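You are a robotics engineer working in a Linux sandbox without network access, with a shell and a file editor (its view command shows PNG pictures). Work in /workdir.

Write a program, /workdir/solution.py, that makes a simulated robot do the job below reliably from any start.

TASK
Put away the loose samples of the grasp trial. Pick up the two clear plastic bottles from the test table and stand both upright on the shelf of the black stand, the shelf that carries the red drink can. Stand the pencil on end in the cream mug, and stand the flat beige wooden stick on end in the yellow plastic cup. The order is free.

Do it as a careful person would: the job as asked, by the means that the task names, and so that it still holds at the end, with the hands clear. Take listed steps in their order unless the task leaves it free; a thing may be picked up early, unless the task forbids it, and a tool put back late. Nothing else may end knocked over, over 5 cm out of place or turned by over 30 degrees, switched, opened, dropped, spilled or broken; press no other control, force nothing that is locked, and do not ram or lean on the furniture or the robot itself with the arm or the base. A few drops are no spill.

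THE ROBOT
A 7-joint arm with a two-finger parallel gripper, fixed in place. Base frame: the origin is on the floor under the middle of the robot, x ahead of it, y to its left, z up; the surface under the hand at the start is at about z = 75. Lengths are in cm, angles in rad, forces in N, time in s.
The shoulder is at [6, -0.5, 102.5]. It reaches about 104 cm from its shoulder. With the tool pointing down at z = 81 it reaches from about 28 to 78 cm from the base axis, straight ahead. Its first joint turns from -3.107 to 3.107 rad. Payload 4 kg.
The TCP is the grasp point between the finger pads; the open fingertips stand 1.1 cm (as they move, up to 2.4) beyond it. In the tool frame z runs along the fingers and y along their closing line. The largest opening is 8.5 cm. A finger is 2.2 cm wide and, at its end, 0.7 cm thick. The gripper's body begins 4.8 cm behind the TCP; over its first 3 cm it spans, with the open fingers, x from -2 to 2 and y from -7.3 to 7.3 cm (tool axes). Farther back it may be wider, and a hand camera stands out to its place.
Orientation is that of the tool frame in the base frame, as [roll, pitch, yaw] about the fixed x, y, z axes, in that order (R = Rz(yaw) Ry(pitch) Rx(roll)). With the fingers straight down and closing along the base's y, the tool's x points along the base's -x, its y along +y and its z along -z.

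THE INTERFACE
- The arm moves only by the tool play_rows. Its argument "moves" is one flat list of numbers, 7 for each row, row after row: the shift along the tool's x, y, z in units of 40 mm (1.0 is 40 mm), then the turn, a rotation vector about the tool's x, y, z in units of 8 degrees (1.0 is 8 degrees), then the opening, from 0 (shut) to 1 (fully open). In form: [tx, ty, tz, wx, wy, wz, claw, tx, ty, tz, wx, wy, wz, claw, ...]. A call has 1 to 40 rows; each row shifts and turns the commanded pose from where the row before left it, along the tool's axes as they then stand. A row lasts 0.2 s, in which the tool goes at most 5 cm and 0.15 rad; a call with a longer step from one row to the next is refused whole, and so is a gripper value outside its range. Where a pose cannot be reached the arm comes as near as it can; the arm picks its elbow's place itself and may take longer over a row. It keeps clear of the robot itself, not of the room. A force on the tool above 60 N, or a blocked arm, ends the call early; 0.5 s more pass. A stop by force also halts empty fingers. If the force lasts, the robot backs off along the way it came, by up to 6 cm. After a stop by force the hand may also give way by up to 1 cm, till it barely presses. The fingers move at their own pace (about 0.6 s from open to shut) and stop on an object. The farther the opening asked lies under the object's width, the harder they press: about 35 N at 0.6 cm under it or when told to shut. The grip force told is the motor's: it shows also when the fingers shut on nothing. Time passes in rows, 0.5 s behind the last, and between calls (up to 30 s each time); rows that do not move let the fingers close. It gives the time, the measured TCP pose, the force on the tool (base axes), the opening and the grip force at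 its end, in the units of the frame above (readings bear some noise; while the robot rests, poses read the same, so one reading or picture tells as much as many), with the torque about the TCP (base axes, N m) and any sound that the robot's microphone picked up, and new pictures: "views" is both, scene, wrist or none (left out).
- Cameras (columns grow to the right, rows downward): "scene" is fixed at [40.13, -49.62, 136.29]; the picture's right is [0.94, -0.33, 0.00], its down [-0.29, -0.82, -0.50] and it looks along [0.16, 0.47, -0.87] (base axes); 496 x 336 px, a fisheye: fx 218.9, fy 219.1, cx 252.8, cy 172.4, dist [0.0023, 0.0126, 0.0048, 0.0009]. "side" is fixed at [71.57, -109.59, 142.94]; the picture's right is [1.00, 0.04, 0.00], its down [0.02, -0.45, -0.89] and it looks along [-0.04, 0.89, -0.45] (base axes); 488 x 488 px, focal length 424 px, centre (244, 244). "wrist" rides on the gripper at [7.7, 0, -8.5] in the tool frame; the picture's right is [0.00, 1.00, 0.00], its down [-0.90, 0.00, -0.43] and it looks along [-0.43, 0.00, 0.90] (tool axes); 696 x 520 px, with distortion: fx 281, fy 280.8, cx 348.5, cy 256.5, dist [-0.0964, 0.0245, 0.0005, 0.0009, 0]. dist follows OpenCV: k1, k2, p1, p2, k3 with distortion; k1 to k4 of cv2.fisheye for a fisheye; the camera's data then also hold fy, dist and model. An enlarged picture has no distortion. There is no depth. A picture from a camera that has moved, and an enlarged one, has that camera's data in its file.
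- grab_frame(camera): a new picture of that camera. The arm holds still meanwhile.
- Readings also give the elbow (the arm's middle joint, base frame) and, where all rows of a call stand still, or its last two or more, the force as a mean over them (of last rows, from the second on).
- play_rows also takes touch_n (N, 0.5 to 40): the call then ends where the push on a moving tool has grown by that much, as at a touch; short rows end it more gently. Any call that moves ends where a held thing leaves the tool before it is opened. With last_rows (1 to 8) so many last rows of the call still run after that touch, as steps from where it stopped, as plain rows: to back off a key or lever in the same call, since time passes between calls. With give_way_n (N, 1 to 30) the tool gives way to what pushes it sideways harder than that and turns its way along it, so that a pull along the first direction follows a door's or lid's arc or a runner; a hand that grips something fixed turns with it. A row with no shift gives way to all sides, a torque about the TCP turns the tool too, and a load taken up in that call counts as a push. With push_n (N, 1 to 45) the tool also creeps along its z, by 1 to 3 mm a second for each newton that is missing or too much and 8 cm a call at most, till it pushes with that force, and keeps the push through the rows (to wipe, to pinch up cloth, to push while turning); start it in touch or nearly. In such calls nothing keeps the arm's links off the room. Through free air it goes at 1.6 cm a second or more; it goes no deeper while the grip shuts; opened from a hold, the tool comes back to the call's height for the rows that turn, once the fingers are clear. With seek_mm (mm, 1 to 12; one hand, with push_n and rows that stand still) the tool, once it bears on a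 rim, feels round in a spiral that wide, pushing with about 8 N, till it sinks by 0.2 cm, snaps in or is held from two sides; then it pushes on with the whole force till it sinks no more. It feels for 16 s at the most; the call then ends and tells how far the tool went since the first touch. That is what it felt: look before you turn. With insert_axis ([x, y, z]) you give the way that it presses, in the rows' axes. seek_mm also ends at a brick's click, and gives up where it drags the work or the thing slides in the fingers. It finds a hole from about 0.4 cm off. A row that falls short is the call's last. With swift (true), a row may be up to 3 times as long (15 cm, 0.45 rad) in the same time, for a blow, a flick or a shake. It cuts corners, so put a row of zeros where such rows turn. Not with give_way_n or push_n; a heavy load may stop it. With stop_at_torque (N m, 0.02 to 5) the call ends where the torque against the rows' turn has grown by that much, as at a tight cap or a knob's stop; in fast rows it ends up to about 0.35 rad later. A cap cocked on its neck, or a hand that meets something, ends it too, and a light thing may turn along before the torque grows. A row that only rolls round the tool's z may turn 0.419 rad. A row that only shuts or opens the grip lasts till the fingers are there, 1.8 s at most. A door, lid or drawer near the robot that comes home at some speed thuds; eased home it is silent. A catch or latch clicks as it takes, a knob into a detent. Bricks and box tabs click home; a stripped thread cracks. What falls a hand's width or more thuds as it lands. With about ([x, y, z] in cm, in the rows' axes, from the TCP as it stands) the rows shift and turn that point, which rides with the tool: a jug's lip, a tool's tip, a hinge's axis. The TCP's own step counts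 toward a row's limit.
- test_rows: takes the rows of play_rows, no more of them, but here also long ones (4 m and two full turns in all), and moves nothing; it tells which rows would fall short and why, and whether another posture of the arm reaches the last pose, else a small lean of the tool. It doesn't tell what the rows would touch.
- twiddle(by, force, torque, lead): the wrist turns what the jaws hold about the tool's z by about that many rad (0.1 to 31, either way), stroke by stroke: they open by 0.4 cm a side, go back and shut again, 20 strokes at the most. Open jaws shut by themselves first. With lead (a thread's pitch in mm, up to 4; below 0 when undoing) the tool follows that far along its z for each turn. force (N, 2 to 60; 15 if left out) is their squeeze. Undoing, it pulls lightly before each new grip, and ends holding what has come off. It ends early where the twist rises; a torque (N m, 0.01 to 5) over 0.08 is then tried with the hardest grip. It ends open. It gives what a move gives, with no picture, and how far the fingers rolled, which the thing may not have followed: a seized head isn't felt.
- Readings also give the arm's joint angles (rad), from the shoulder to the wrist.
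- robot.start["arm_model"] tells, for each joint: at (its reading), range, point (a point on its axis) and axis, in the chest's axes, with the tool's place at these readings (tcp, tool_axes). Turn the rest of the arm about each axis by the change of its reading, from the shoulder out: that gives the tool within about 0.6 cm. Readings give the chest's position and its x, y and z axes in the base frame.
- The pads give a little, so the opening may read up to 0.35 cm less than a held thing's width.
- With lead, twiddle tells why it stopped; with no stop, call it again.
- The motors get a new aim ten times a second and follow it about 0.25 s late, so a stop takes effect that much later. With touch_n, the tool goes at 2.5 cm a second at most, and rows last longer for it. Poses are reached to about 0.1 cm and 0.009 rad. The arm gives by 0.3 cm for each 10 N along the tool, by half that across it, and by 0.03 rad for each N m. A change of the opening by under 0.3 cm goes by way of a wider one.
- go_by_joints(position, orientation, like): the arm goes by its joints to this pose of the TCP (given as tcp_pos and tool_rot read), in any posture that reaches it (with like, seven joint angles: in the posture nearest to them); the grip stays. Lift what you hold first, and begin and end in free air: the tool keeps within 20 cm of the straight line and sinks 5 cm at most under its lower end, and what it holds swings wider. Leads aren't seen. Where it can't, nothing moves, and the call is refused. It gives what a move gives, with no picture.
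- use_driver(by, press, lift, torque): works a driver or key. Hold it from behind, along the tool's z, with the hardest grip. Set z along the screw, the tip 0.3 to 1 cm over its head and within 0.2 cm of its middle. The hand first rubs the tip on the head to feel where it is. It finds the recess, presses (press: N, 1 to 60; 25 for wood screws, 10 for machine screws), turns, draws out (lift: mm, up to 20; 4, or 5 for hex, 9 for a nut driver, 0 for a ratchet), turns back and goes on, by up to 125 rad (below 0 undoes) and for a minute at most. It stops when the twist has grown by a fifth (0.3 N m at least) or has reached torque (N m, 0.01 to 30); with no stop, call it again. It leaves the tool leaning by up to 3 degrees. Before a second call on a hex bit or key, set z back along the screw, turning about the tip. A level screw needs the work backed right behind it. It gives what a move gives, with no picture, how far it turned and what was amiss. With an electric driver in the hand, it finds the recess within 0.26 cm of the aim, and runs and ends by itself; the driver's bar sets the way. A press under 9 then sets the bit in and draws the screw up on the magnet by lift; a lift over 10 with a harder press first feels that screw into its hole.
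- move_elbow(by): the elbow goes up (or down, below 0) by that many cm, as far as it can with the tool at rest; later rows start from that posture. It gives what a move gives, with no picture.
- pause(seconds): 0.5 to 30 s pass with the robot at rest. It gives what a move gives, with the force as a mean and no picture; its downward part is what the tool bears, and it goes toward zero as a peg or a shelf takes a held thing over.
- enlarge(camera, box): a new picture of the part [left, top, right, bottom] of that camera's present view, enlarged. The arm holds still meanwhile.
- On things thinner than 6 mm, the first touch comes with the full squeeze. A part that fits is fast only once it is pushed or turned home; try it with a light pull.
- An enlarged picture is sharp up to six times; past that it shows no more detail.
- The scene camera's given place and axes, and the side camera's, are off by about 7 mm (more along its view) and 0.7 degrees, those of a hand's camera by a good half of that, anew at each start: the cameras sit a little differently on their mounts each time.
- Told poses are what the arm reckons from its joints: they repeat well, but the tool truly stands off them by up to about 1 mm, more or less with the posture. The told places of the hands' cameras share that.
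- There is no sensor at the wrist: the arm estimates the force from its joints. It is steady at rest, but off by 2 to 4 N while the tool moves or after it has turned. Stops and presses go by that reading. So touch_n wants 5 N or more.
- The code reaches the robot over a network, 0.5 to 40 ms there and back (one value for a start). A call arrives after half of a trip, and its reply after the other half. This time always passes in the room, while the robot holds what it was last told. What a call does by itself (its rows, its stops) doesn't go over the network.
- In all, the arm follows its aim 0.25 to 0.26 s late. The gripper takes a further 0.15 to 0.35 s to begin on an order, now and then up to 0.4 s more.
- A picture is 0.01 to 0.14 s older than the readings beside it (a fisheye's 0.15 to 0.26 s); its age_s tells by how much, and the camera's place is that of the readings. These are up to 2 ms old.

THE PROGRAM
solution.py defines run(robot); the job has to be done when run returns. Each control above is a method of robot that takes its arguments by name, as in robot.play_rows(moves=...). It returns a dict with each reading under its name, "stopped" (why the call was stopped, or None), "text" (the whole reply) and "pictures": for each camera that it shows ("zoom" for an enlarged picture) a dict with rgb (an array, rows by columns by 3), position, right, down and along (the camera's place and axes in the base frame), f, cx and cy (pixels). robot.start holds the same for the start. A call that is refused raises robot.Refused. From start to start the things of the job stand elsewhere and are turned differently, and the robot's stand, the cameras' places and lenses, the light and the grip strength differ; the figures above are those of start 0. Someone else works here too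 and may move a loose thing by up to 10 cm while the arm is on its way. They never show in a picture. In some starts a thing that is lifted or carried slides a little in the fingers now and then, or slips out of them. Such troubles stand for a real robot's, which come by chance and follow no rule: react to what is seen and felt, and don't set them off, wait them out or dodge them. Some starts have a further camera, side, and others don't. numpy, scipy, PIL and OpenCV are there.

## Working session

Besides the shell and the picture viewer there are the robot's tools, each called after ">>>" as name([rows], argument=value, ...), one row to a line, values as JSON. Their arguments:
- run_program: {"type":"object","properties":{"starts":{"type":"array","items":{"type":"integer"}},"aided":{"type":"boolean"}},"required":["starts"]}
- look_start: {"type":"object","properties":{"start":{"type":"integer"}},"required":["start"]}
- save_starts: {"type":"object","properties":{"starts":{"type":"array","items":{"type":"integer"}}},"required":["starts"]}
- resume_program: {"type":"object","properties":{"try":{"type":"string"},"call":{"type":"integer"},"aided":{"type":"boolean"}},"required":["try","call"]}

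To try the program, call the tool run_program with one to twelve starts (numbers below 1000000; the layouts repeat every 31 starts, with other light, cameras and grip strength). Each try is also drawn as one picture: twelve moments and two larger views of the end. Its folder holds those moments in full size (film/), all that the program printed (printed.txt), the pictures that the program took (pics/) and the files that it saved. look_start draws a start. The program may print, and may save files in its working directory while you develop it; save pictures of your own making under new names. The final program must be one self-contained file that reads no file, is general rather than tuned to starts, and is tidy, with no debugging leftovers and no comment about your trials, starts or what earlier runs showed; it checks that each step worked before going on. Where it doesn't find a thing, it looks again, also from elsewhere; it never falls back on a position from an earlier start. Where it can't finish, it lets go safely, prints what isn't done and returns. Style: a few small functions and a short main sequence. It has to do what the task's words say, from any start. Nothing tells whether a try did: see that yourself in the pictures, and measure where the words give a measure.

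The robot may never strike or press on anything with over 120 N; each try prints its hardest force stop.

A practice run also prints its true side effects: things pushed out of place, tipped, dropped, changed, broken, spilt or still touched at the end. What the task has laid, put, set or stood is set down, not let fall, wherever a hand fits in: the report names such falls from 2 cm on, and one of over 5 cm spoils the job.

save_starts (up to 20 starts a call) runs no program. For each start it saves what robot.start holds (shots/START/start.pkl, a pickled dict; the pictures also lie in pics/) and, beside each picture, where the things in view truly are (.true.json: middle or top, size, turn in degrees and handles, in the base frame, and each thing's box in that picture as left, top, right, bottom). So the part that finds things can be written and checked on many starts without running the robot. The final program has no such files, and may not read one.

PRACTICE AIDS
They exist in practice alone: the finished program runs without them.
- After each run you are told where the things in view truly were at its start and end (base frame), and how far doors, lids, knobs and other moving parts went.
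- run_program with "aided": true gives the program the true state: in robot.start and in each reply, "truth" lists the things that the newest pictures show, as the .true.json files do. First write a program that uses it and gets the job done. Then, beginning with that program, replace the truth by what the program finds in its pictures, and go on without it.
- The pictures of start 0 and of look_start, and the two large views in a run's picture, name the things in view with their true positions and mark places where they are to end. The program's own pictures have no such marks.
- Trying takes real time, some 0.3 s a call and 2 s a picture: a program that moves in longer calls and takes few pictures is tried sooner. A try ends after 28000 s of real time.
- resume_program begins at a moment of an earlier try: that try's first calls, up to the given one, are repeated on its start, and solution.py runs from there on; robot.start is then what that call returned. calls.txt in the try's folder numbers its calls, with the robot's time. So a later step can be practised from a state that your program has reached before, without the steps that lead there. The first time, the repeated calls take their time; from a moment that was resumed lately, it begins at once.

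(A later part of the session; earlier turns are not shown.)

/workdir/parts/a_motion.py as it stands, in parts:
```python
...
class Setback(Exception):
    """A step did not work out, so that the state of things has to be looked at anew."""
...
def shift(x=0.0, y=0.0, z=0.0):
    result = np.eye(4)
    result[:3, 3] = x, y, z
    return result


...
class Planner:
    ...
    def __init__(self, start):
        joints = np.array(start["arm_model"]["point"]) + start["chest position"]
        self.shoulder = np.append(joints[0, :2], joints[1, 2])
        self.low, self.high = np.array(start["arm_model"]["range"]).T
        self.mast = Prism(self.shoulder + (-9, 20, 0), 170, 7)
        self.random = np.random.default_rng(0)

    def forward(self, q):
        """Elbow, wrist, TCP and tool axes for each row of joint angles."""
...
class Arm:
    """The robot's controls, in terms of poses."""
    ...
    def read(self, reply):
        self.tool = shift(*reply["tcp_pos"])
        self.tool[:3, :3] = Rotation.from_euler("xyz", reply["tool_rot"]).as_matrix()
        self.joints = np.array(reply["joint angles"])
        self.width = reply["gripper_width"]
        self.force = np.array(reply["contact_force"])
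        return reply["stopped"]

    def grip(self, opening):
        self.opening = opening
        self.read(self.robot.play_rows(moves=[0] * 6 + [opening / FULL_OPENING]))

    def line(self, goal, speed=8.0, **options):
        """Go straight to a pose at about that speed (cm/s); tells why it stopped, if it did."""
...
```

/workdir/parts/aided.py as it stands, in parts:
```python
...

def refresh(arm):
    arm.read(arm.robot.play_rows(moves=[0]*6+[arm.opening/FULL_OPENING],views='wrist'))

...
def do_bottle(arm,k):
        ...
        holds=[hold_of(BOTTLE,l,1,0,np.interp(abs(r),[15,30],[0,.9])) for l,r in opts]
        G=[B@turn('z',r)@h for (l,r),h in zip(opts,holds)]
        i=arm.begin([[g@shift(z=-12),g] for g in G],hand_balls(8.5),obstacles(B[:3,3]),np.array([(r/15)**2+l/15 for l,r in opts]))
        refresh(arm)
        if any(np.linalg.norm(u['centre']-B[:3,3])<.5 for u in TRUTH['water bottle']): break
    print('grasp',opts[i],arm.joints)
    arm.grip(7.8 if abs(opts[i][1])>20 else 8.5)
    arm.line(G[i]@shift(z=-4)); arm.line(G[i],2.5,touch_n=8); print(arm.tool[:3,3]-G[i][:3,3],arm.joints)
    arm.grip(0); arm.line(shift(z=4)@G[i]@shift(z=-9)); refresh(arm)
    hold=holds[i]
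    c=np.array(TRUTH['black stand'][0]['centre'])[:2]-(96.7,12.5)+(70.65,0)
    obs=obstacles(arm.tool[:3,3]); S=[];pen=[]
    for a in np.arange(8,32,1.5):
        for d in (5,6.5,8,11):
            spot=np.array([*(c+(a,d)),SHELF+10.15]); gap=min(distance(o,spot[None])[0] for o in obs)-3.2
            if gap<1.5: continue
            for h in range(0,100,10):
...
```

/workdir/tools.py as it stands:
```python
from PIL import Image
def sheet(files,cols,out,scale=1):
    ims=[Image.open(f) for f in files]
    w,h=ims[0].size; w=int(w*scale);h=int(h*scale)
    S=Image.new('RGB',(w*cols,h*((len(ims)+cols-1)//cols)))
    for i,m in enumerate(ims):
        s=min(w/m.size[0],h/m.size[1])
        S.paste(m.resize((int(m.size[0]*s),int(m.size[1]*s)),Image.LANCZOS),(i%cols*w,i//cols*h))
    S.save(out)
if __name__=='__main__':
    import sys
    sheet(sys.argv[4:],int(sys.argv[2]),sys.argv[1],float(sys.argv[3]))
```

```bash
cd /workdir; cat $(ls -d runs/* | tail -1)/printed.txt
```

```text
grasp (10, 0) [-0.7   1.02 -0.63  0.82 -2.56 -1.26 -0.3 ]
   t=26.9  water bottle [69.4, -34.9, 78.1] -121.0 90 [74.2, 82.0] inhand [0.   0.01 4.03] w 8.52 0.0 F [ 2.3 -0.4  2.9] 
   t=29.2  water bottle [69.4, -34.9, 78.1] -121.0 90 [74.2, 82.0] inhand [ 0.01 -0.03 -0.05] w 8.52 0.0 F [-1.5  0.6 -0.7] 
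[ 0.03  0.02 -0.05] [-0.69  1.2  -0.59  0.82 -2.5  -1.08 -0.33]
   t=30.9  water bottle [69.4, -34.9, 78.1] -121.0 90 [74.2, 82.0] inhand [0.07 0.   0.17] w 4.8 25.4 F [-2.2  0.6  2.1] 
   STOP None ['mean force: [-1.75, 0.5, 1.18]', 'heard: crack']
   t=33.1  water bottle [68.0, -34.1, 90.5] -121.0 90 [86.6, 94.4] inhand [0.02 0.03 0.26] w 4.48 28.4 F [-0.2 -0.5 -2.3] 
   t=33.8  water bottle [68.0, -34.1, 90.5] -121.0 90 [86.6, 94.4] inhand [0.05 0.01 0.26] w 4.48 28.9 F [-0.2 -0.5 -0.6] 
place 3.744616591273308 2.05 [ 98.15   5.   110.75] [ 0.75  0.63 -0.17] [-0.21  1.19  0.    0.29 -1.28  0.94  1.32]
FAIL Refused('it found no way there; nothing moved')
   t=35.0  water bottle [68.0, -34.1, 90.5] -121.0 90 [86.6, 94.4] inhand [0.05 0.01 0.26] w 4.48 28.7 F [-0.3 -0.1 -1.5] 
   t=38.5  water bottle [59.3, -31.4, 161.5] -130.0 156 [150.5, 172.6] inhand [0.08 0.03 0.24] w 4.48 28.6 F [ 1.8 -1.3 -2. ] 
FAIL Refused('it found no way there; nothing moved')
   t=41.5  water bottle [60.5, -31.9, 177.0] -171.0 133 [166.9, 187.2] inhand [ 0.09 -0.02  0.26] w 4.48 28.1 F [ 1.9 -0.5 -3.9] 
FAIL Refused('it found no way there; nothing moved')
FAIL Refused('it found no way there; nothing moved')
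Traceback (most recent call last):
  File "solution.py", line 385, in run
    arm.begin([[pose((42,-10,115),(0,0,-1),(1,0,0))]],hand_balls(8.5),obstacles()); refresh(arm)
    ~~~~~~~~~^^^^^^^^^^^^^^^^^^^^^^^^^^^^^^^^^^^^^^^^^^^^^^^^^^^^^^^^^^^^^^^^^^^^^
  File "solution.py", line 270, in begin
    self.travel(postures[best], balls, obstacles)
    ~~~~~~~~~~~^^^^^^^^^^^^^^^^^^^^^^^^^^^^^^^^^^
  File "solution.py", line 262, in travel
    self.swing(start, goal)
    ~~~~~~~~~~^^^^^^^^^^^^^
  File "solution.py", line 250, in swing
    self.swing(start, (start + goal) / 2)
    ~~~~~~~~~~^^^^^^^^^^^^^^^^^^^^^^^^^^^
  File "solution.py", line 253, in swing
    stopped = self.read(self.robot.go_by_joints(
                        ~~~~~~~~~~~~~~~~~~~~~~~^
Refused: it found no way there; nothing moved
```

```bash
cd /workdir; cat runs/005_start0/calls.txt; cat parts/a_motion.py > solution.py; cat >> solution.py <<'E'
def run(robot):
    np.set_printoptions(precision=2,suppress=True,linewidth=150)
    for w in (6.9,6.4,6.05,5.7,5.35):
        r=robot.play_rows(moves=[0]*6+[w/8.5]); r=robot.pause(seconds=2); print(w,r['gripper_width'],r['gripper_force'],r.get('heard'),r['mean force'])
    robot.grab_frame(camera='wrist')
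    for w in (7.5,5.8):
        r=robot.play_rows(moves=[0]*6+[w/8.5]); print(w,r['gripper_width'],r['gripper_force'],r.get('heard'))
    r=robot.play_rows(moves=[0,0,-.3,0,0,0,w/8.5]*10,views='wrist'); r=robot.pause(seconds=2); print(r['text'],[t for t in r['truth'] if t['name']=='water bottle'])
    r=robot.play_rows(moves=[0,0,.3,0,0,0,w/8.5]*10); r=robot.play_rows(moves=[0]*6+[1])
    r=robot.play_rows(moves=[0,0,-.3,0,0,0,1]*10,views='wrist'); r=robot.pause(seconds=2); print(r['mean force'])
    print(robot.start.keys())
    arm=Arm(robot); arm.read(r)
    def go(q):
        q=np.array(q,float); _,_,t,a=arm.planner.forward(q[None])
        try:
            r=robot.go_by_joints(position=t[0].tolist(),like=q.tolist(),orientation=Rotation.from_matrix(a[0]).as_euler('xyz').tolist()); arm.read(r); print(q,'ok',r['clock'],arm.joints,arm.tool[:3,3]-t[0])
        except robot.Refused as e: print(q,e)
    q=arm.joints.copy(); q[1]=.5; go(q); q[2]=0;q[0]=-.6; go(q)
    for b in (.5,.4,.3,.2,.1): q[3]=b; q[1]=.85-b*.43; go(q)
    q[3]=1;q[1]=.5;go(q)
    for b in (-1.5,-2.8,-2.9,-2.97,-3.03,2.8,0): q[6]=b; go(q)
    for b in (-.4,.4,0,-.05,-.4): q[5]=b; go(q)
    for b in (-1.5,0): q[4]=b; go(q)
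E
```

```text
1 8.9 s go_by_joints
2 12.7 s go_by_joints
3 13.5 s play_rows
4 17.3 s go_by_joints
5 21.1 s go_by_joints
6 23.7 s go_by_joints
7 24.4 s play_rows
8 25.1 s play_rows
9 26.9 s play_rows
10 29.2 s play_rows
11 30.9 s play_rows
12 33.1 s play_rows
13 33.8 s play_rows
14 35.0 s play_rows
15 38.5 s go_by_joints
16 41.5 s go_by_joints
```

>>> resume_program(try="runs/005_start0", call=10, aided=true)

```text
start 0: the program ran to its end; ended at 135 s after 41 calls; force stops 0; side effects: none; picture: runs/006_start0/film.png
truly, at the start (base frame, cm): water bottle middle [69.4, -34.9, 78.1], turned -121.0 degrees; black stand shelf top [96.8, 14.8, 100.6], turned -90.0 degrees; water bottle middle [83.1, -19.7, 78.1], turned -21.0 degrees; pencil middle [26.2, 11.1, 75.5], turned -144.0 degrees; mug middle [60.8, 30.3, 79.7], turned -168.0 degrees; black stand middle [96.7, 12.5, 95.7], turned -90.0 degrees; wooden spacer middle [29.6, -44.7, 75.9], turned -88.0 degrees; plastic cup middle [57.7, 9.3, 80.0], turned 91.0 degrees
truly, at the end (base frame, cm): water bottle middle [69.4, -34.9, 78.1], turned -121.0 degrees; black stand shelf top [96.8, 14.8, 100.6], turned -90.0 degrees; water bottle middle [83.1, -19.7, 78.1], turned -21.0 degrees; pencil middle [26.2, 11.1, 75.5], turned -144.0 degrees; mug middle [60.8, 30.3, 79.7], turned -168.0 degrees; black stand middle [96.7, 12.5, 95.7], turned -90.0 degrees; wooden spacer middle [29.6, -44.7, 75.9], turned -88.0 degrees; plastic cup middle [57.7, 9.3, 80.0], turned 91.0 degrees; post lamp switch middle [109.0, -37.8, 171.3], slid to -0.0 (shut 0.0, open 0.2)
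truly, parts that move: rail carriage slides from 0 (shut) to 90 (open) mm: 0 at the start, 0 to 0 on the way, 0 at the end; post lamp switch slides from 0 (shut) to 2 (open) mm: -0 at the start, -0 to -0 on the way, -0 at the end
0.31] ok 66.9 [-0.72  0.53 -0.7   0.8  -2.48 -1.27 -0.32] [-0.04 -0.   -0.02]
[-0.6   0.5   0.    0.82 -2.53 -1.26 -0.31] ok 69.4 [-0.61  0.5  -0.01  0.82 -2.53 -1.26 -0.31] [0.   0.   0.02]
[-0.6   0.64  0.    0.5  -2.53 -1.26 -0.31] ok 71.0 [-0.6   0.65 -0.01  0.48 -2.52 -1.28 -0.3 ] [ 0.05 -0.04 -0.03]
[-0.6   0.68  0.    0.4  -2.53 -1.26 -0.31] ok 72.0 [-0.6   0.68 -0.01  0.4  -2.52 -1.27 -0.32] [-0.01 -0.   -0.12]
[-0.6   0.72  0.    0.3  -2.53 -1.26 -0.31] ok 72.9 [-0.6   0.72 -0.01  0.3  -2.52 -1.27 -0.32] [-0.01  0.02 -0.07]
[-0.6   0.76  0.    0.2  -2.53 -1.26 -0.31] ok 73.9 [-0.61  0.78 -0.02  0.17 -2.52 -1.28 -0.3 ] [-0.04 -0.04  0.05]
[-0.6   0.81  0.    0.1  -2.53 -1.26 -0.31] ok 74.9 [-0.6   0.81 -0.02  0.09 -2.52 -1.27 -0.3 ] [-0.05  0.03 -0.01]
[-0.6   0.5   0.    1.   -2.53 -1.26 -0.31] ok 77.9 [-0.62  0.5  -0.03  1.   -2.52 -1.27 -0.32] [-0.01  0.03  0.01]
[-0.6   0.5   0.    1.   -2.53 -1.26 -1.5 ] ok 82.0 [-0.59  0.5   0.01  1.01 -2.53 -1.25 -1.5 ] [ 0.01 -0.02  0.03]
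[-0.6   0.5   0.    1.   -2.53 -1.26 -2.8 ] ok 86.5 [-0.59  0.5   0.02  1.   -2.54 -1.25 -2.8 ] [-0.01  0.    0.03]
[-0.6   0.5   0.    1.   -2.53 -1.26 -2.9 ] ok 87.5 [-0.58  0.5   0.04  1.   -2.55 -1.25 -2.89] [-0.01  0.02 -0.  ]
[-0.6   0.5   0.    1.   -2.53 -1.26 -2.97] ok 88.4 [-0.6   0.5   0.    1.   -2.53 -1.26 -2.97] [-0.07 -0.02  0.01]
[-0.6   0.5   0.    1.   -2.53 -1.26 -3.03] ok 89.3 [-0.6   0.5   0.01  1.   -2.54 -1.25 -3.02] [0.   0.02 0.04]
[-0.6   0.5   0.    1.   -2.53 -1.26  2.8 ] ok 106.8 [-0.63  0.5  -0.05  1.   -2.5  -1.27  2.78] [-0.01  0.04 -0.02]
[-0.6   0.5   0.    1.   -2.53 -1.26  0.  ] ok 115.5 [-0.6   0.5  -0.01  1.   -2.52 -1.26 -0.01] [-0.01  0.04 -0.  ]
[-0.6   0.5   0.    1.   -2.53 -0.4   0.  ] ok 118.7 [-0.62  0.5  -0.03  1.   -2.5  -0.4  -0.02] [-0.   -0.02  0.02]
[-0.6   0.5   0.    1.   -2.53  0.4   0.  ] ok 121.8 [-0.6   0.5   0.    1.   -2.52  0.4  -0.02] [ 0.05  0.02 -0.03]
[-0.6   0.5   0.    1.   -2.53  0.    0.  ] ok 123.7 [-0.59  0.5   0.01  1.   -2.48  0.01 -0.07] [ 0.02  0.04 -0.03]
[-0.6   0.5   0.    1.   -2.53 -0.05  0.  ] ok 124.5 [-0.61  0.5  -0.02  1.   -2.46 -0.04 -0.06] [-0.04 -0.03 -0.02]
[-0.6   0.5   0.    1.   -2.53 -0.4   0.  ] ok 126.5 [-0.61  0.5  -0.01  1.   -2.52 -0.4  -0.01] [ 0.01 -0.05 -0.01]
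[-0.6  0.5  0.   1.  -1.5 -0.4  0. ] ok 130.1 [-0.58  0.5   0.04  1.   -1.52 -0.39 -0.01] [ 0.02  0.01 -0.03]
[-0.6  0.5  0.   1.   0.  -0.4  0. ] ok 135.1 [-0.59  0.5   0.01  1.    0.01 -0.4  -0.01] [0.03 0.   0.02]
```

```bash
cd /workdir; head -24 $(ls -d runs/* | tail -1)/printed.txt; python3 tools.py pics/a.png 3 .9 $(ls $(ls -d runs/* | tail -1)/pics/*wrist.png | tail -3)
```

```text
6.9 6.92 0.0 None [-1.21, 0.23, -0.41]
6.4 6.4 0.1 None [-0.71, -0.01, -0.58]
6.05 6.12 0.1 None [-0.47, 0.58, -0.54]
5.7 5.88 7.3 None [-0.73, -0.11, -1.48]
5.35 5.68 13.5 None [-1.19, 0.07, 1.45]
7.5 7.48 0.2 None
5.8 5.88 1.6 None
clock: 56.1
tcp_pos: [67.64, -33.74, 89.9]
tool_rot: [-3.137, 0.174, 2.599]
contact_force: [0.6, -0.7, -2.4]
mean force: [0.68, -0.83, -2.27]
ft_torque: [-0.01, 0.06, 0.06]
gripper_width: 5.88
gripper_force: 2.1
joint angles: [-0.707, 1.026, -0.649, 0.82, -2.531, -1.26, -0.312]
elbow: [32.81, -23.81, 124.57]
chest position: [-0.01, 0.01, 102.47]
chest axes: [[1.0, 0.0, 0.0], [0.0, 1.0, 0.0], [0.0, 0.0, 1.0]] [{'name': 'water bottle', 'centre': [67.6, -33.7, 89.9], 'size': [6.4, 6.4, 20.3], 'yaw': -121.0, 'tilt': 90, 'foot_top_z': [86.0, 93.8]}, {'name': 'water bottle', 'centre': [83.1, -19.7, 78.1], 'size': [6.4, 6.4, 20.3], 'yaw': -21.0, 'tilt': 90, 'foot_top_z': [73.6, 82.6]}]
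[-0.48, -0.29, 0.1]
dict_keys(['stopped', 'text', 'clock', 'tcp_pos', 'tool_rot', 'contact_force', 'ft_torque', 'gripper_width', 'gripper_force', 'joint angles', 'elbow', "joints allow a turn about the tool's z of", 'chest position', 'chest axes', 'truth', 'pictures', 'arm_model'])
[-0.71  0.5  -0.65  0.82 -2.53 -1.26 -0.31] ok 66.9 [-0.72  0.53 -0.7   0.8  -2.48 -1.27 -0.32] [-0.04 -0.   -0.02]
[-0.6   0.5   0.    0.82 -2.53 -1.26 -0.31] ok 69.4 [-0.61  0.5  -0.01  0.82 -2.53 -1.26 -0.31] [0.   0.   0.02]
[-0.6   0.64  0.    0.5  -2.53 -1.26 -0.31] ok 71.0 [-0.6   0.65 -0.01  0.48 -2.52 -1.28 -0.3 ] [ 0.05 -0.04 -0.03]
```

View /workdir/pics/a.png

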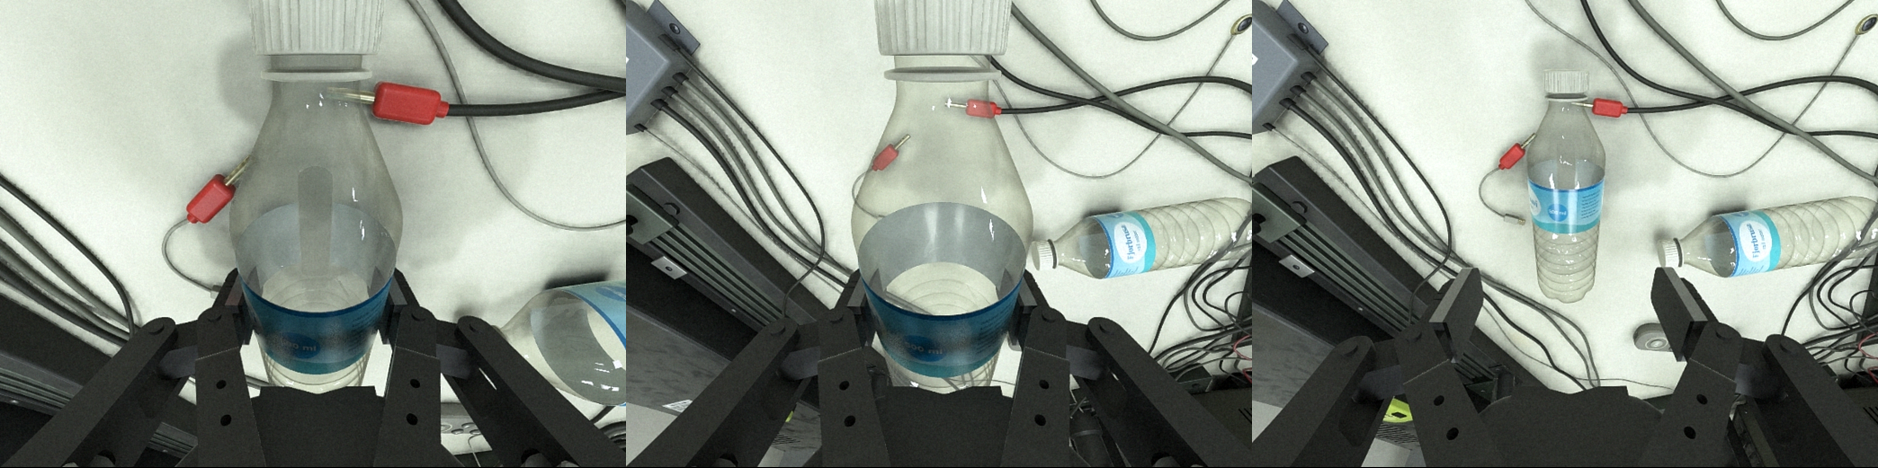

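```bash
cd /workdir; python3 - <<'E'
s=open('/workdir/parts/aided.py').read()
s=s.replace("arm.grip(0); arm.line(shift(z=4)","arm.grip(5.5); arm.line(shift(z=4)")
s=s.replace("def refresh(arm):","""_swing=Arm.swing
def swing(self,a,b,n=0):
    try: _swing(self,a,b)
    except self.robot.Refused as e:
        t=self.planner.forward(np.linspace(self.joints,b,7))[2]
        print('REFUSED',e,self.joints,b,'\\n',t.T)
        if n>2: raise Setback('refused')
        a=self.joints
        swing(self,a,(a+b)/2,n+1); swing(self,(a+b)/2,b,n+1)
Arm.swing=swing
def refresh(arm):""")
open('/workdir/parts/aided.py','w').write(s)
E
sed -i 's/Prism(self.shoulder + (-9, 20, 0), 170, 7)/Prism(self.shoulder + (-11, 18, 0), 165, 7)/' parts/a_motion.py
cat parts/a_motion.py parts/aided.py > solution.py
```

```text
(no output)
```

>>> run_program(starts=[0], aided=true)

```text
start 0: the program ran to its end; ended at 211 s after 107 calls; force stops 0; side effects: none; picture: runs/007_start0/film.png
truly, at the start (base frame, cm): water bottle middle [69.4, -34.9, 78.1], turned -121.0 degrees; black stand shelf top [96.8, 14.8, 100.6], turned -90.0 degrees; water bottle middle [83.1, -19.7, 78.1], turned -21.0 degrees; pencil middle [26.2, 11.1, 75.5], turned -144.0 degrees; mug middle [60.8, 30.3, 79.7], turned -168.0 degrees; black stand middle [96.7, 12.5, 95.7], turned -90.0 degrees; wooden spacer middle [29.6, -44.7, 75.9], turned -88.0 degrees; plastic cup middle [57.7, 9.3, 80.0], turned 91.0 degrees
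truly, at the end (base frame, cm): water bottle middle [98.2, 5.0, 110.7], turned 144.0 degrees; black stand shelf top [96.8, 14.8, 100.6], turned -90.0 degrees; water bottle middle [83.3, 5.0, 110.7], turned 99.0 degrees; pencil middle [61.4, 31.5, 82.2], turned -42.0 degrees; mug middle [60.8, 30.3, 79.7], turned -168.0 degrees; black stand middle [96.7, 12.5, 95.7], turned -90.0 degrees; wooden spacer middle [37.4, -44.3, 75.9], turned -86.0 degrees; plastic cup middle [57.7, 9.3, 80.0], turned 91.0 degrees; bottle cap middle [83.3, 5.0, 120.6], turned 99.0 degrees
truly, parts that move: remote dimmer button slides from 0 (shut) to 1 (open) mm: -0 at the start, -0 to -0 on the way, -0 at the end; remote page four button slides from 0 (shut) to 1 (open) mm: -0 at the start, -0 to -0 on the way, -0 at the end; remote page two button slides from 0 (shut) to 1 (open) mm: -0 at the start, -0 to -0 on the way, -0 at the end; remote page three button slides from 0 (shut) to 1 (open) mm: -0 at the start, -0 to -0 on the way, -0 at the end; turntable platter turns from 0 (shut) to 360 (open) degrees: 0 at the start, 0 to 0 on the way, 0 at the end; rail carriage slides from 0 (shut) to 90 (open) mm: 0 at the start, 0 to 0 on the way, 0 at the end
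3 -2.69] [ 1.11  0.65  0.4   1.64 -1.48 -0.22 -2.42] 
 [[39.75 44.61 49.11 53.18 56.75 59.78 62.21]
 [38.9  41.64 43.89 45.52 46.45 46.62 46.05]
 [93.09 93.62 94.61 95.91 97.32 98.69 99.87]]
   t=134.2  pencil [53.0, 47.0, 91.5] 168.0 66 [84.5, 98.6] inhand [ 2.6  -0.09  3.79] w 0.88 34.4 F [ 2.9  0.6 -0.2] 
   t=136.5  pencil [63.7, 47.4, 95.7] 132.0 82 [88.0, 103.4] inhand [ 2.58 -0.03  3.8 ] w 0.88 34.8 F [ 4.4 -1.1 -1.5] 
   t=140.4  pencil [62.7, 30.6, 96.8] -115.0 90 [89.0, 104.7] inhand [ 2.62 -0.03  3.86] w 0.88 35.1 F [ 5.4 -1.8 -0.6] 
   t=141.1  pencil [62.7, 30.6, 96.9] -116.0 90 [89.0, 104.7] inhand [ 2.56 -0.03  3.82] w 0.88 35.0 F [ 5.1 -1.7 -0.9] 
   t=146.5  pencil [62.6, 30.7, 85.2] -115.0 90 [77.3, 93.1] inhand [ 2.59 -0.06  3.82] w 0.88 35.0 F [ 1.  -1.6 -0.8] 
   t=149.0  pencil [62.6, 30.6, 83.5] -117.0 90 [75.7, 91.4] inhand [ 2.65 -0.13  3.79] w 0.88 34.8 F [-0.2  1.   3.6] 
   t=149.0  mug [60.8, 30.3, 79.7] -168.0 0 [75.0, 84.5] inhand [ 6.7  -1.29  4.11] w 0.88 34.8 F [-0.2  1.   3.6] 
touch [ 0.01  0.02 -0.29]
   t=149.7  pencil [62.6, 30.6, 83.5] -119.0 90 [75.7, 91.4] inhand [ 2.66 -0.15  3.79] w 0.88 34.8 F [0.  1.9 3.8] 
   t=149.7  mug [60.8, 30.3, 79.7] -168.0 0 [75.0, 84.5] inhand [ 6.7 -1.3  4.1] w 0.88 34.8 F [0.  1.9 3.8] 
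   t=150.9  pencil [62.9, 31.6, 83.5] -109.0 91 [75.6, 91.3] inhand [2.52 0.89 3.48] w 3.84 0.0 F [-0.8 -1.1  1.3] 
   t=150.9  mug [60.8, 30.3, 79.7] -168.0 0 [75.0, 84.5] inhand [ 6.46 -1.28  4.02] w 3.84 0.0 F [-0.8 -1.1  1.3] 
   t=152.4 MOVED pencil [61.4, 31.5, 82.2] -42.0 125 [75.5, 88.9] inhand [ 4.71  0.14 10.19] w 3.84 0.1 F [-1.1  1.4  0.2] 
grasp (-1, 25, -1) [-0.88  0.41 -0.03  2.1   0.79  0.4  -1.38]
   t=177.6  wooden spacer [35.8, -44.4, 75.9] -86.0 0 [75.0, 76.8] inhand [ 3.11 -6.19  5.06] w 4.72 0.2 F [-6.1  3.8  0.3] 
   t=179.7 MOVED wooden spacer [37.4, -44.3, 75.9] -86.0 0 [75.0, 76.8] inhand [ 3.74 -7.79  3.83] w 4.72 0.0 F [ 1.5 -0.8  0.6] 
[0.03 0.09 0.03] [-0.47  0.71  0.53  2.2   0.98 -0.07 -1.69]
place 0.959009066731829 [57.22  7.51 88.07] [ 0.23  0.88 -0.42] [-0.68  0.68 -0.41  1.69 -0.97  1.19 -0.92]
   t=200.3  plastic cup [57.7, 9.3, 80.0] 91.0 0 [75.0, 85.0] inhand [6.12 0.02 4.9 ] w 0.0 27.8 F [-1.1  0.5 -0.4] 
touch [ 0.03 -0.01 -0.45]
   t=201.1  plastic cup [57.7, 9.3, 80.0] 91.0 0 [75.0, 85.0] inhand [6.13 0.01 4.9 ] w 0.0 28.1 F [-0.7  0.4 -0.5] 
   t=202.4  plastic cup [57.7, 9.3, 80.0] 91.0 0 [75.0, 85.0] inhand [6.13 0.03 4.9 ] w 5.24 0.2 F [-0.4  0.7 -0.4]
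```

```bash
cd /workdir; cat $(ls -d runs/* | tail -1)/printed.txt | cut -c1-170
```

```text
grasp (10, 0) [-0.7   1.02 -0.62  0.82 -2.57 -1.25 -0.29]
   t=26.9  water bottle [69.4, -34.9, 78.1] -121.0 90 [74.2, 82.0] inhand [-0.05 -0.04  3.98] w 8.52 0.1 F [ 2.  -0.6  3.1] 
   t=29.0  water bottle [69.4, -34.9, 78.1] -121.0 90 [74.2, 82.0] inhand [-0.01 -0.01 -0.09] w 8.52 0.0 F [-1.2  0.  -1. ] 
[ 0.01  0.   -0.09] [-0.69  1.2  -0.59  0.82 -2.51 -1.08 -0.32]
   t=30.7  water bottle [69.4, -34.9, 78.1] -121.0 90 [74.2, 81.9] inhand [-0.   -0.04 -0.03] w 5.72 8.5 F [-1.1 -0.4 -0.9] 
   t=33.0  water bottle [68.1, -34.1, 91.0] -121.0 90 [87.1, 94.9] inhand [ 0.02  0.   -0.08] w 5.76 10.5 F [ 0.  -0.4 -1.9] 
   t=33.8  water bottle [68.1, -34.1, 90.9] -121.0 90 [87.0, 94.8] inhand [0.04 0.   0.  ] w 5.76 10.0 F [ 0.1 -0.6 -0.9] 
place 3.745101358086799 2.05 [ 98.15   5.   110.75] [ 0.75  0.63 -0.17] [-0.21  1.19  0.    0.29 -1.28  0.94  1.32]
REFUSED it found no way there; nothing moved [-0.69  1.04 -0.65  0.75 -2.54 -1.31 -0.28] [-0.47  1.07 -0.32  0.63 -2.   -0.23  0.34] 
 [[ 68.56  73.51  78.42  83.23  87.82  92.07  95.79]
 [-34.15 -38.21 -41.38 -43.25 -43.53 -42.06 -38.84]
 [ 90.26  91.62  94.31  98.06 102.5  107.18 111.66]]
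   t=36.6  water bottle [83.3, -43.2, 98.0] -110.0 115 [89.6, 106.4] inhand [-0.02 -0.02 -0.  ] w 5.76 10.3 F [-0.6  1.4 -2.7] 
   t=39.3  water bottle [95.7, -38.9, 111.6] -117.0 106 [105.6, 117.7] inhand [-0.02  0.05 -0.04] w 5.76 9.7 F [-0.4 -0.5 -3.1] 
REFUSED it found no way there; nothing moved [-0.48  1.08 -0.35  0.63 -1.93 -0.23  0.3 ] [-0.25  1.1   0.01  0.51 -1.45  0.85  0.97] 
 [[ 95.96  98.94 101.02 102.05 101.93 100.64  98.2 ]
 [-38.92 -33.96 -27.79 -20.8  -13.47  -6.27   0.32]
 [111.17 114.88 117.63 119.19 119.45 118.44 116.3 ]]
REFUSED it found no way there; nothing moved [-0.48  1.08 -0.35  0.63 -1.93 -0.23  0.3 ] [-0.36  1.09 -0.17  0.57 -1.69  0.31  0.64] 
 [[ 95.96  97.55  98.94 100.1  101.02 101.67 102.05]
 [-38.92 -36.61 -33.96 -31.   -27.79 -24.37 -20.8 ]
 [111.17 113.12 114.88 116.39 117.63 118.57 119.19]]
   t=40.9  water bottle [100.1, -31.0, 116.4] 155.0 90 [112.7, 120.1] inhand [ 0.02 -0.02  0.  ] w 5.76 10.0 F [ 0.4 -0.2 -4. ] 
   t=42.5  water bottle [102.0, -20.8, 119.2] 125.0 71 [112.0, 126.3] inhand [ 0.03  0.   -0.02] w 5.76 10.3 F [ 0.3  1.  -3.4] 
   t=45.3  water bottle [98.2, 0.3, 116.4] 136.0 31 [105.6, 127.1] inhand [ 0.05  0.01 -0.02] w 5.76 10.5 F [-0.7  0.7 -4. ] 
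   t=47.0  water bottle [98.2, 5.0, 115.7] 144.0 0 [105.6, 125.9] inhand [-0.03  0.01  0.03] w 5.76 10.2 F [-1.9 -0.1 -2.5] 
   t=47.8  water bottle [98.2, 5.0, 115.8] 144.0 0 [105.6, 125.9] inhand [ 0.04 -0.02  0.05] w 5.76 9.8 F [-1.6  0.  -3. ] 
   t=49.9  water bottle [98.1, 5.0, 112.3] 144.0 0 [102.1, 122.4] inhand [ 0.02 -0.05 -0.04] w 5.76 10.2 F [-0.2  2.5 -0.9] 
   t=53.3  water bottle [98.0, 5.1, 110.8] 144.0 0 [100.6, 120.9] inhand [ 0.02 -0.03 -0.04] w 5.76 9.3 F [ 0.7 -1.2  1.6] stopped in row 14: the force on the tool change
   STOP stopped in row 14: the force on the tool changed by as much as was asked; the commanded pose now lies on the row's line, as far along as the tool got ["stopped in
touch [-0.11  0.1   0.02]
   t=54.0  water bottle [98.0, 5.1, 110.8] 144.0 0 [100.6, 120.9] inhand [ 0.03 -0.03 -0.03] w 5.76 10.1 F [ 0.8 -1.4  1.1] 
   t=55.1  water bottle [98.2, 5.0, 110.7] 144.0 0 [100.6, 120.9] inhand [-0.03  0.07  0.04] w 8.52 0.0 F [ 0.3 -0.9  0.3] 
grasp (0, 15) [-0.36  1.13 -0.55  0.56 -2.57 -1.27  1.27]
   t=70.5  water bottle [83.1, -19.7, 78.1] -21.0 90 [73.6, 82.6] inhand [0.05 0.05 3.99] w 8.52 0.0 F [-0.9 -1.1  0.7] 
   t=72.7  water bottle [83.1, -19.7, 78.1] -21.0 90 [73.6, 82.6] inhand [-0.06 -0.04 -0.02] w 8.52 0.0 F [ 0.2 -0.7  0.6] 
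[-0.05 -0.05 -0.03] [-0.33  1.36 -0.56  0.39 -2.53 -1.2   1.3 ]
   t=74.5  water bottle [83.1, -19.7, 78.1] -21.0 90 [73.6, 82.6] inhand [-0.08 -0.02  0.1 ] w 5.84 15.5 F [-0.1 -1.5  2.9] 
   t=76.8  water bottle [81.0, -18.8, 90.5] -20.0 90 [86.0, 95.0] inhand [-0.1  -0.    0.09] w 5.84 15.2 F [-0.4 -0.1 -0.3] 
   t=77.6  water bottle [81.0, -18.8, 90.5] -20.0 90 [86.0, 95.0] inhand [-0.11  0.02  0.13] w 5.84 14.7 F [-0.6 -0.1  0.1] 
place 3.9639744639798846 2.0159151675755282 [ 83.15   5.   110.75] [0.34 0.94 0.  ] [-0.39  1.22 -0.27  0.41 -1.32  1.51  1.61]
   t=82.8  water bottle [99.5, -27.3, 112.9] 4.0 57 [104.1, 121.6] inhand [-0.04  0.    0.12] w 5.84 14.7 F [ 1.1 -0.3  0. ] 
REFUSED it found no way there; nothing moved [-0.48  1.09 -0.62  0.67 -1.91 -0.16  1.45] [-0.64  0.98 -0.64  0.94 -1.36  1.02  1.64] 
 [[ 99.75 100.08  99.36  97.51  94.5   90.33  85.08]
 [-27.26 -24.22 -20.26 -15.67 -10.83  -6.11  -1.89]
 [112.3  116.33 119.64 122.05 123.51 124.04 123.76]]
   t=85.3  water bottle [97.6, -15.6, 122.0] 39.0 36 [111.1, 132.8] inhand [-0.04 -0.04  0.06] w 5.84 14.9 F [ 1.2 -1.5  0. ] 
   t=87.7  water bottle [85.1, -1.8, 123.8] 77.0 17 [112.8, 134.8] inhand [-0.09 -0.02  0.11] w 5.84 14.7 F [ 1.5  0.1 -1.2] 
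solution.py:262: UserWarning: Gimbal lock detected. Setting third angle to zero since it is not possible to uniquely determine all angles.
  self.swing(start, goal)
   t=89.8  water bottle [83.2, 5.1, 115.6] 99.0 1 [105.4, 125.9] inhand [-0.1   0.01  0.07] w 5.84 14.0 F [ 2.4 -0.7  1.1] 
   t=90.6  water bottle [83.2, 5.1, 115.7] 99.0 1 [105.5, 125.9] inhand [-0.04  0.01  0.07] w 5.84 15.1 F [ 2.5 -0.4  1.2] 
   t=92.5  water bottle [83.2, 5.0, 112.2] 99.0 1 [102.0, 122.4] inhand [-0.    0.05  0.1 ] w 5.84 14.6 F [-0.5 -0.3 -2.3] 
   t=95.5  water bottle [83.1, 5.1, 110.8] 99.0 1 [100.6, 121.0] inhand [-0.03 -0.01  0.06] w 5.84 14.8 F [ 0.8 -0.4  2.1] stopped in row 12: the force on the tool change
   STOP stopped in row 12: the force on the tool changed by as much as was asked; the commanded pose now lies on the row's line, as far along as the tool got ["stopped in
touch [-0.06  0.04  0.08]
   t=96.2  water bottle [83.2, 5.1, 110.8] 99.0 1 [100.6, 121.0] inhand [-0.03 -0.03  0.08] w 5.84 14.8 F [ 0.  -0.7  0.4] 
   t=97.3  water bottle [83.3, 5.0, 110.7] 99.0 0 [100.6, 120.9] inhand [-0.14  0.1   0.01] w 8.52 0.2 F [-0.6 -0.8 -0.2] 
grasp (-1, 25, -1) [ 1.18  0.62  0.92  1.97 -0.35  1.23 -2.57]
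   t=121.7  pencil [26.2, 11.1, 75.5] -144.0 0 [75.0, 75.9] inhand [ 1.95 -0.02  5.03] w 3.36 0.0 F [-3.5  0.6  1.8] 
   t=123.8  pencil [26.2, 11.1, 75.5] -144.0 0 [75.0, 75.9] inhand [ 2.59 -0.01  3.74] w 3.36 0.1 F [-0.5 -1.7  0.2] 
[-0.    0.01  0.01] [ 1.08  0.83  0.78  2.04 -0.53  0.99 -2.46]
   t=125.0  pencil [26.2, 11.1, 75.5] -144.0 0 [75.0, 75.9] inhand [ 2.59 -0.01  3.74] w 0.88 34.9 F [-0.7 -1.7  0.3] 
   t=127.1  pencil [26.2, 11.2, 87.5] -143.0 0 [87.0, 88.0] inhand [2.59 0.03 3.79] w 0.88 35.4 F [ 0.2 -1.1 -1. ] 
   t=127.9  pencil [26.2, 11.1, 87.5] -143.0 0 [87.0, 87.9] inhand [ 2.64 -0.05  3.77] w 0.88 34.9 F [ 0.1 -0.8 -0.2] 
place 1.1597820783376251 [60.64 31.86 87.79] [ 0.78 -0.45 -0.42] [ 0.99  0.78  0.    1.42 -1.9  -1.27 -2.14]
   t=129.5  pencil [28.4, 23.6, 90.6] -157.0 10 [88.9, 92.3] inhand [ 2.62 -0.04  3.83] w 0.88 35.0 F [ 1.  -1.6 -0.2] 
   t=131.9  pencil [38.2, 40.6, 88.7] -177.0 44 [83.6, 93.7] inhand [ 2.52 -0.05  3.76] w 0.88 35.2 F [ 0.9 -0.6 -0.1] 
REFUSED it found no way there; nothing moved [ 1.26  0.51  0.83  1.89 -1.05  0.83 -2.69] [ 1.11  0.65  0.4   1.64 -1.48 -0.22 -2.42] 
 [[39.75 44.61 49.11 53.18 56.75 59.78 62.21]
 [38.9  41.64 43.89 45.52 46.45 46.62 46.05]
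 [93.09 93.62 94.61 95.91 97.32 98.69 99.87]]
   t=134.2  pencil [53.0, 47.0, 91.5] 168.0 66 [84.5, 98.6] inhand [ 2.6  -0.09  3.79] w 0.88 34.4 F [ 2.9  0.6 -0.2] 
   t=136.5  pencil [63.7, 47.4, 95.7] 132.0 82 [88.0, 103.4] inhand [ 2.58 -0.03  3.8 ] w 0.88 34.8 F [ 4.4 -1.1 -1.5] 
   t=140.4  pencil [62.7, 30.6, 96.8] -115.0 90 [89.0, 104.7] inhand [ 2.62 -0.03  3.86] w 0.88 35.1 F [ 5.4 -1.8 -0.6] 
   t=141.1  pencil [62.7, 30.6, 96.9] -116.0 90 [89.0, 104.7] inhand [ 2.56 -0.03  3.82] w 0.88 35.0 F [ 5.1 -1.7 -0.9] 
   t=146.5  pencil [62.6, 30.7, 85.2] -115.0 90 [77.3, 93.1] inhand [ 2.59 -0.06  3.82] w 0.88 35.0 F [ 1.  -1.6 -0.8] 
   t=149.0  pencil [62.6, 30.6, 83.5] -117.0 90 [75.7, 91.4] inhand [ 2.65 -0.13  3.79] w 0.88 34.8 F [-0.2  1.   3.6] 
   t=149.0  mug [60.8, 30.3, 79.7] -168.0 0 [75.0, 84.5] inhand [ 6.7  -1.29  4.11] w 0.88 34.8 F [-0.2  1.   3.6] 
touch [ 0.01  0.02 -0.29]
   t=149.7  pencil [62.6, 30.6, 83.5] -119.0 90 [75.7, 91.4] inhand [ 2.66 -0.15  3.79] w 0.88 34.8 F [0.  1.9 3.8] 
   t=149.7  mug [60.8, 30.3, 79.7] -168.0 0 [75.0, 84.5] inhand [ 6.7 -1.3  4.1] w 0.88 34.8 F [0.  1.9 3.8] 
   t=150.9  pencil [62.9, 31.6, 83.5] -109.0 91 [75.6, 91.3] inhand [2.52 0.89 3.48] w 3.84 0.0 F [-0.8 -1.1  1.3] 
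   t=150.9  mug [60.8, 30.3, 79.7] -168.0 0 [75.0, 84.5] inhand [ 6.46 -1.28  4.02] w 3.84 0.0 F [-0.8 -1.1  1.3] 
   t=152.4 MOVED pencil [61.4, 31.5, 82.2] -42.0 125 [75.5, 88.9] inhand [ 4.71  0.14 10.19] w 3.84 0.1 F [-1.1  1.4  0.2] 
grasp (-1, 25, -1) [-0.88  0.41 -0.03  2.1   0.79  0.4  -1.38]
   t=177.6  wooden spacer [35.8, -44.4, 75.9] -86.0 0 [75.0, 76.8] inhand [ 3.11 -6.19  5.06] w 4.72 0.2 F [-6.1  3.8  0.3] 
   t=179.7 MOVED wooden spacer [37.4, -44.3, 75.9] -86.0 0 [75.0, 76.8] inhand [ 3.74 -7.79  3.83] w 4.72 0.0 F [ 1.5 -0.8  0.6] 
[0.03 0.09 0.03] [-0.47  0.71  0.53  2.2   0.98 -0.07 -1.69]
place 0.959009066731829 [57.22  7.51 88.07] [ 0.23  0.88 -0.42] [-0.68  0.68 -0.41  1.69 -0.97  1.19 -0.92]
   t=200.3  plastic cup [57.7, 9.3, 80.0] 91.0 0 [75.0, 85.0] inhand [6.12 0.02 4.9 ] w 0.0 27.8 F [-1.1  0.5 -0.4] 
touch [ 0.03 -0.01 -0.45]
   t=201.1  plastic cup [57.7, 9.3, 80.0] 91.0 0 [75.0, 85.0] inhand [6.13 0.01 4.9 ] w 0.0 28.1 F [-0.7  0.4 -0.5] 
   t=202.4  plastic cup [57.7, 9.3, 80.0] 91.0 0 [75.0, 85.0] inhand [6.13 0.03 4.9 ] w 5.24 0.2 F [-0.4  0.7 -0.4] 
```

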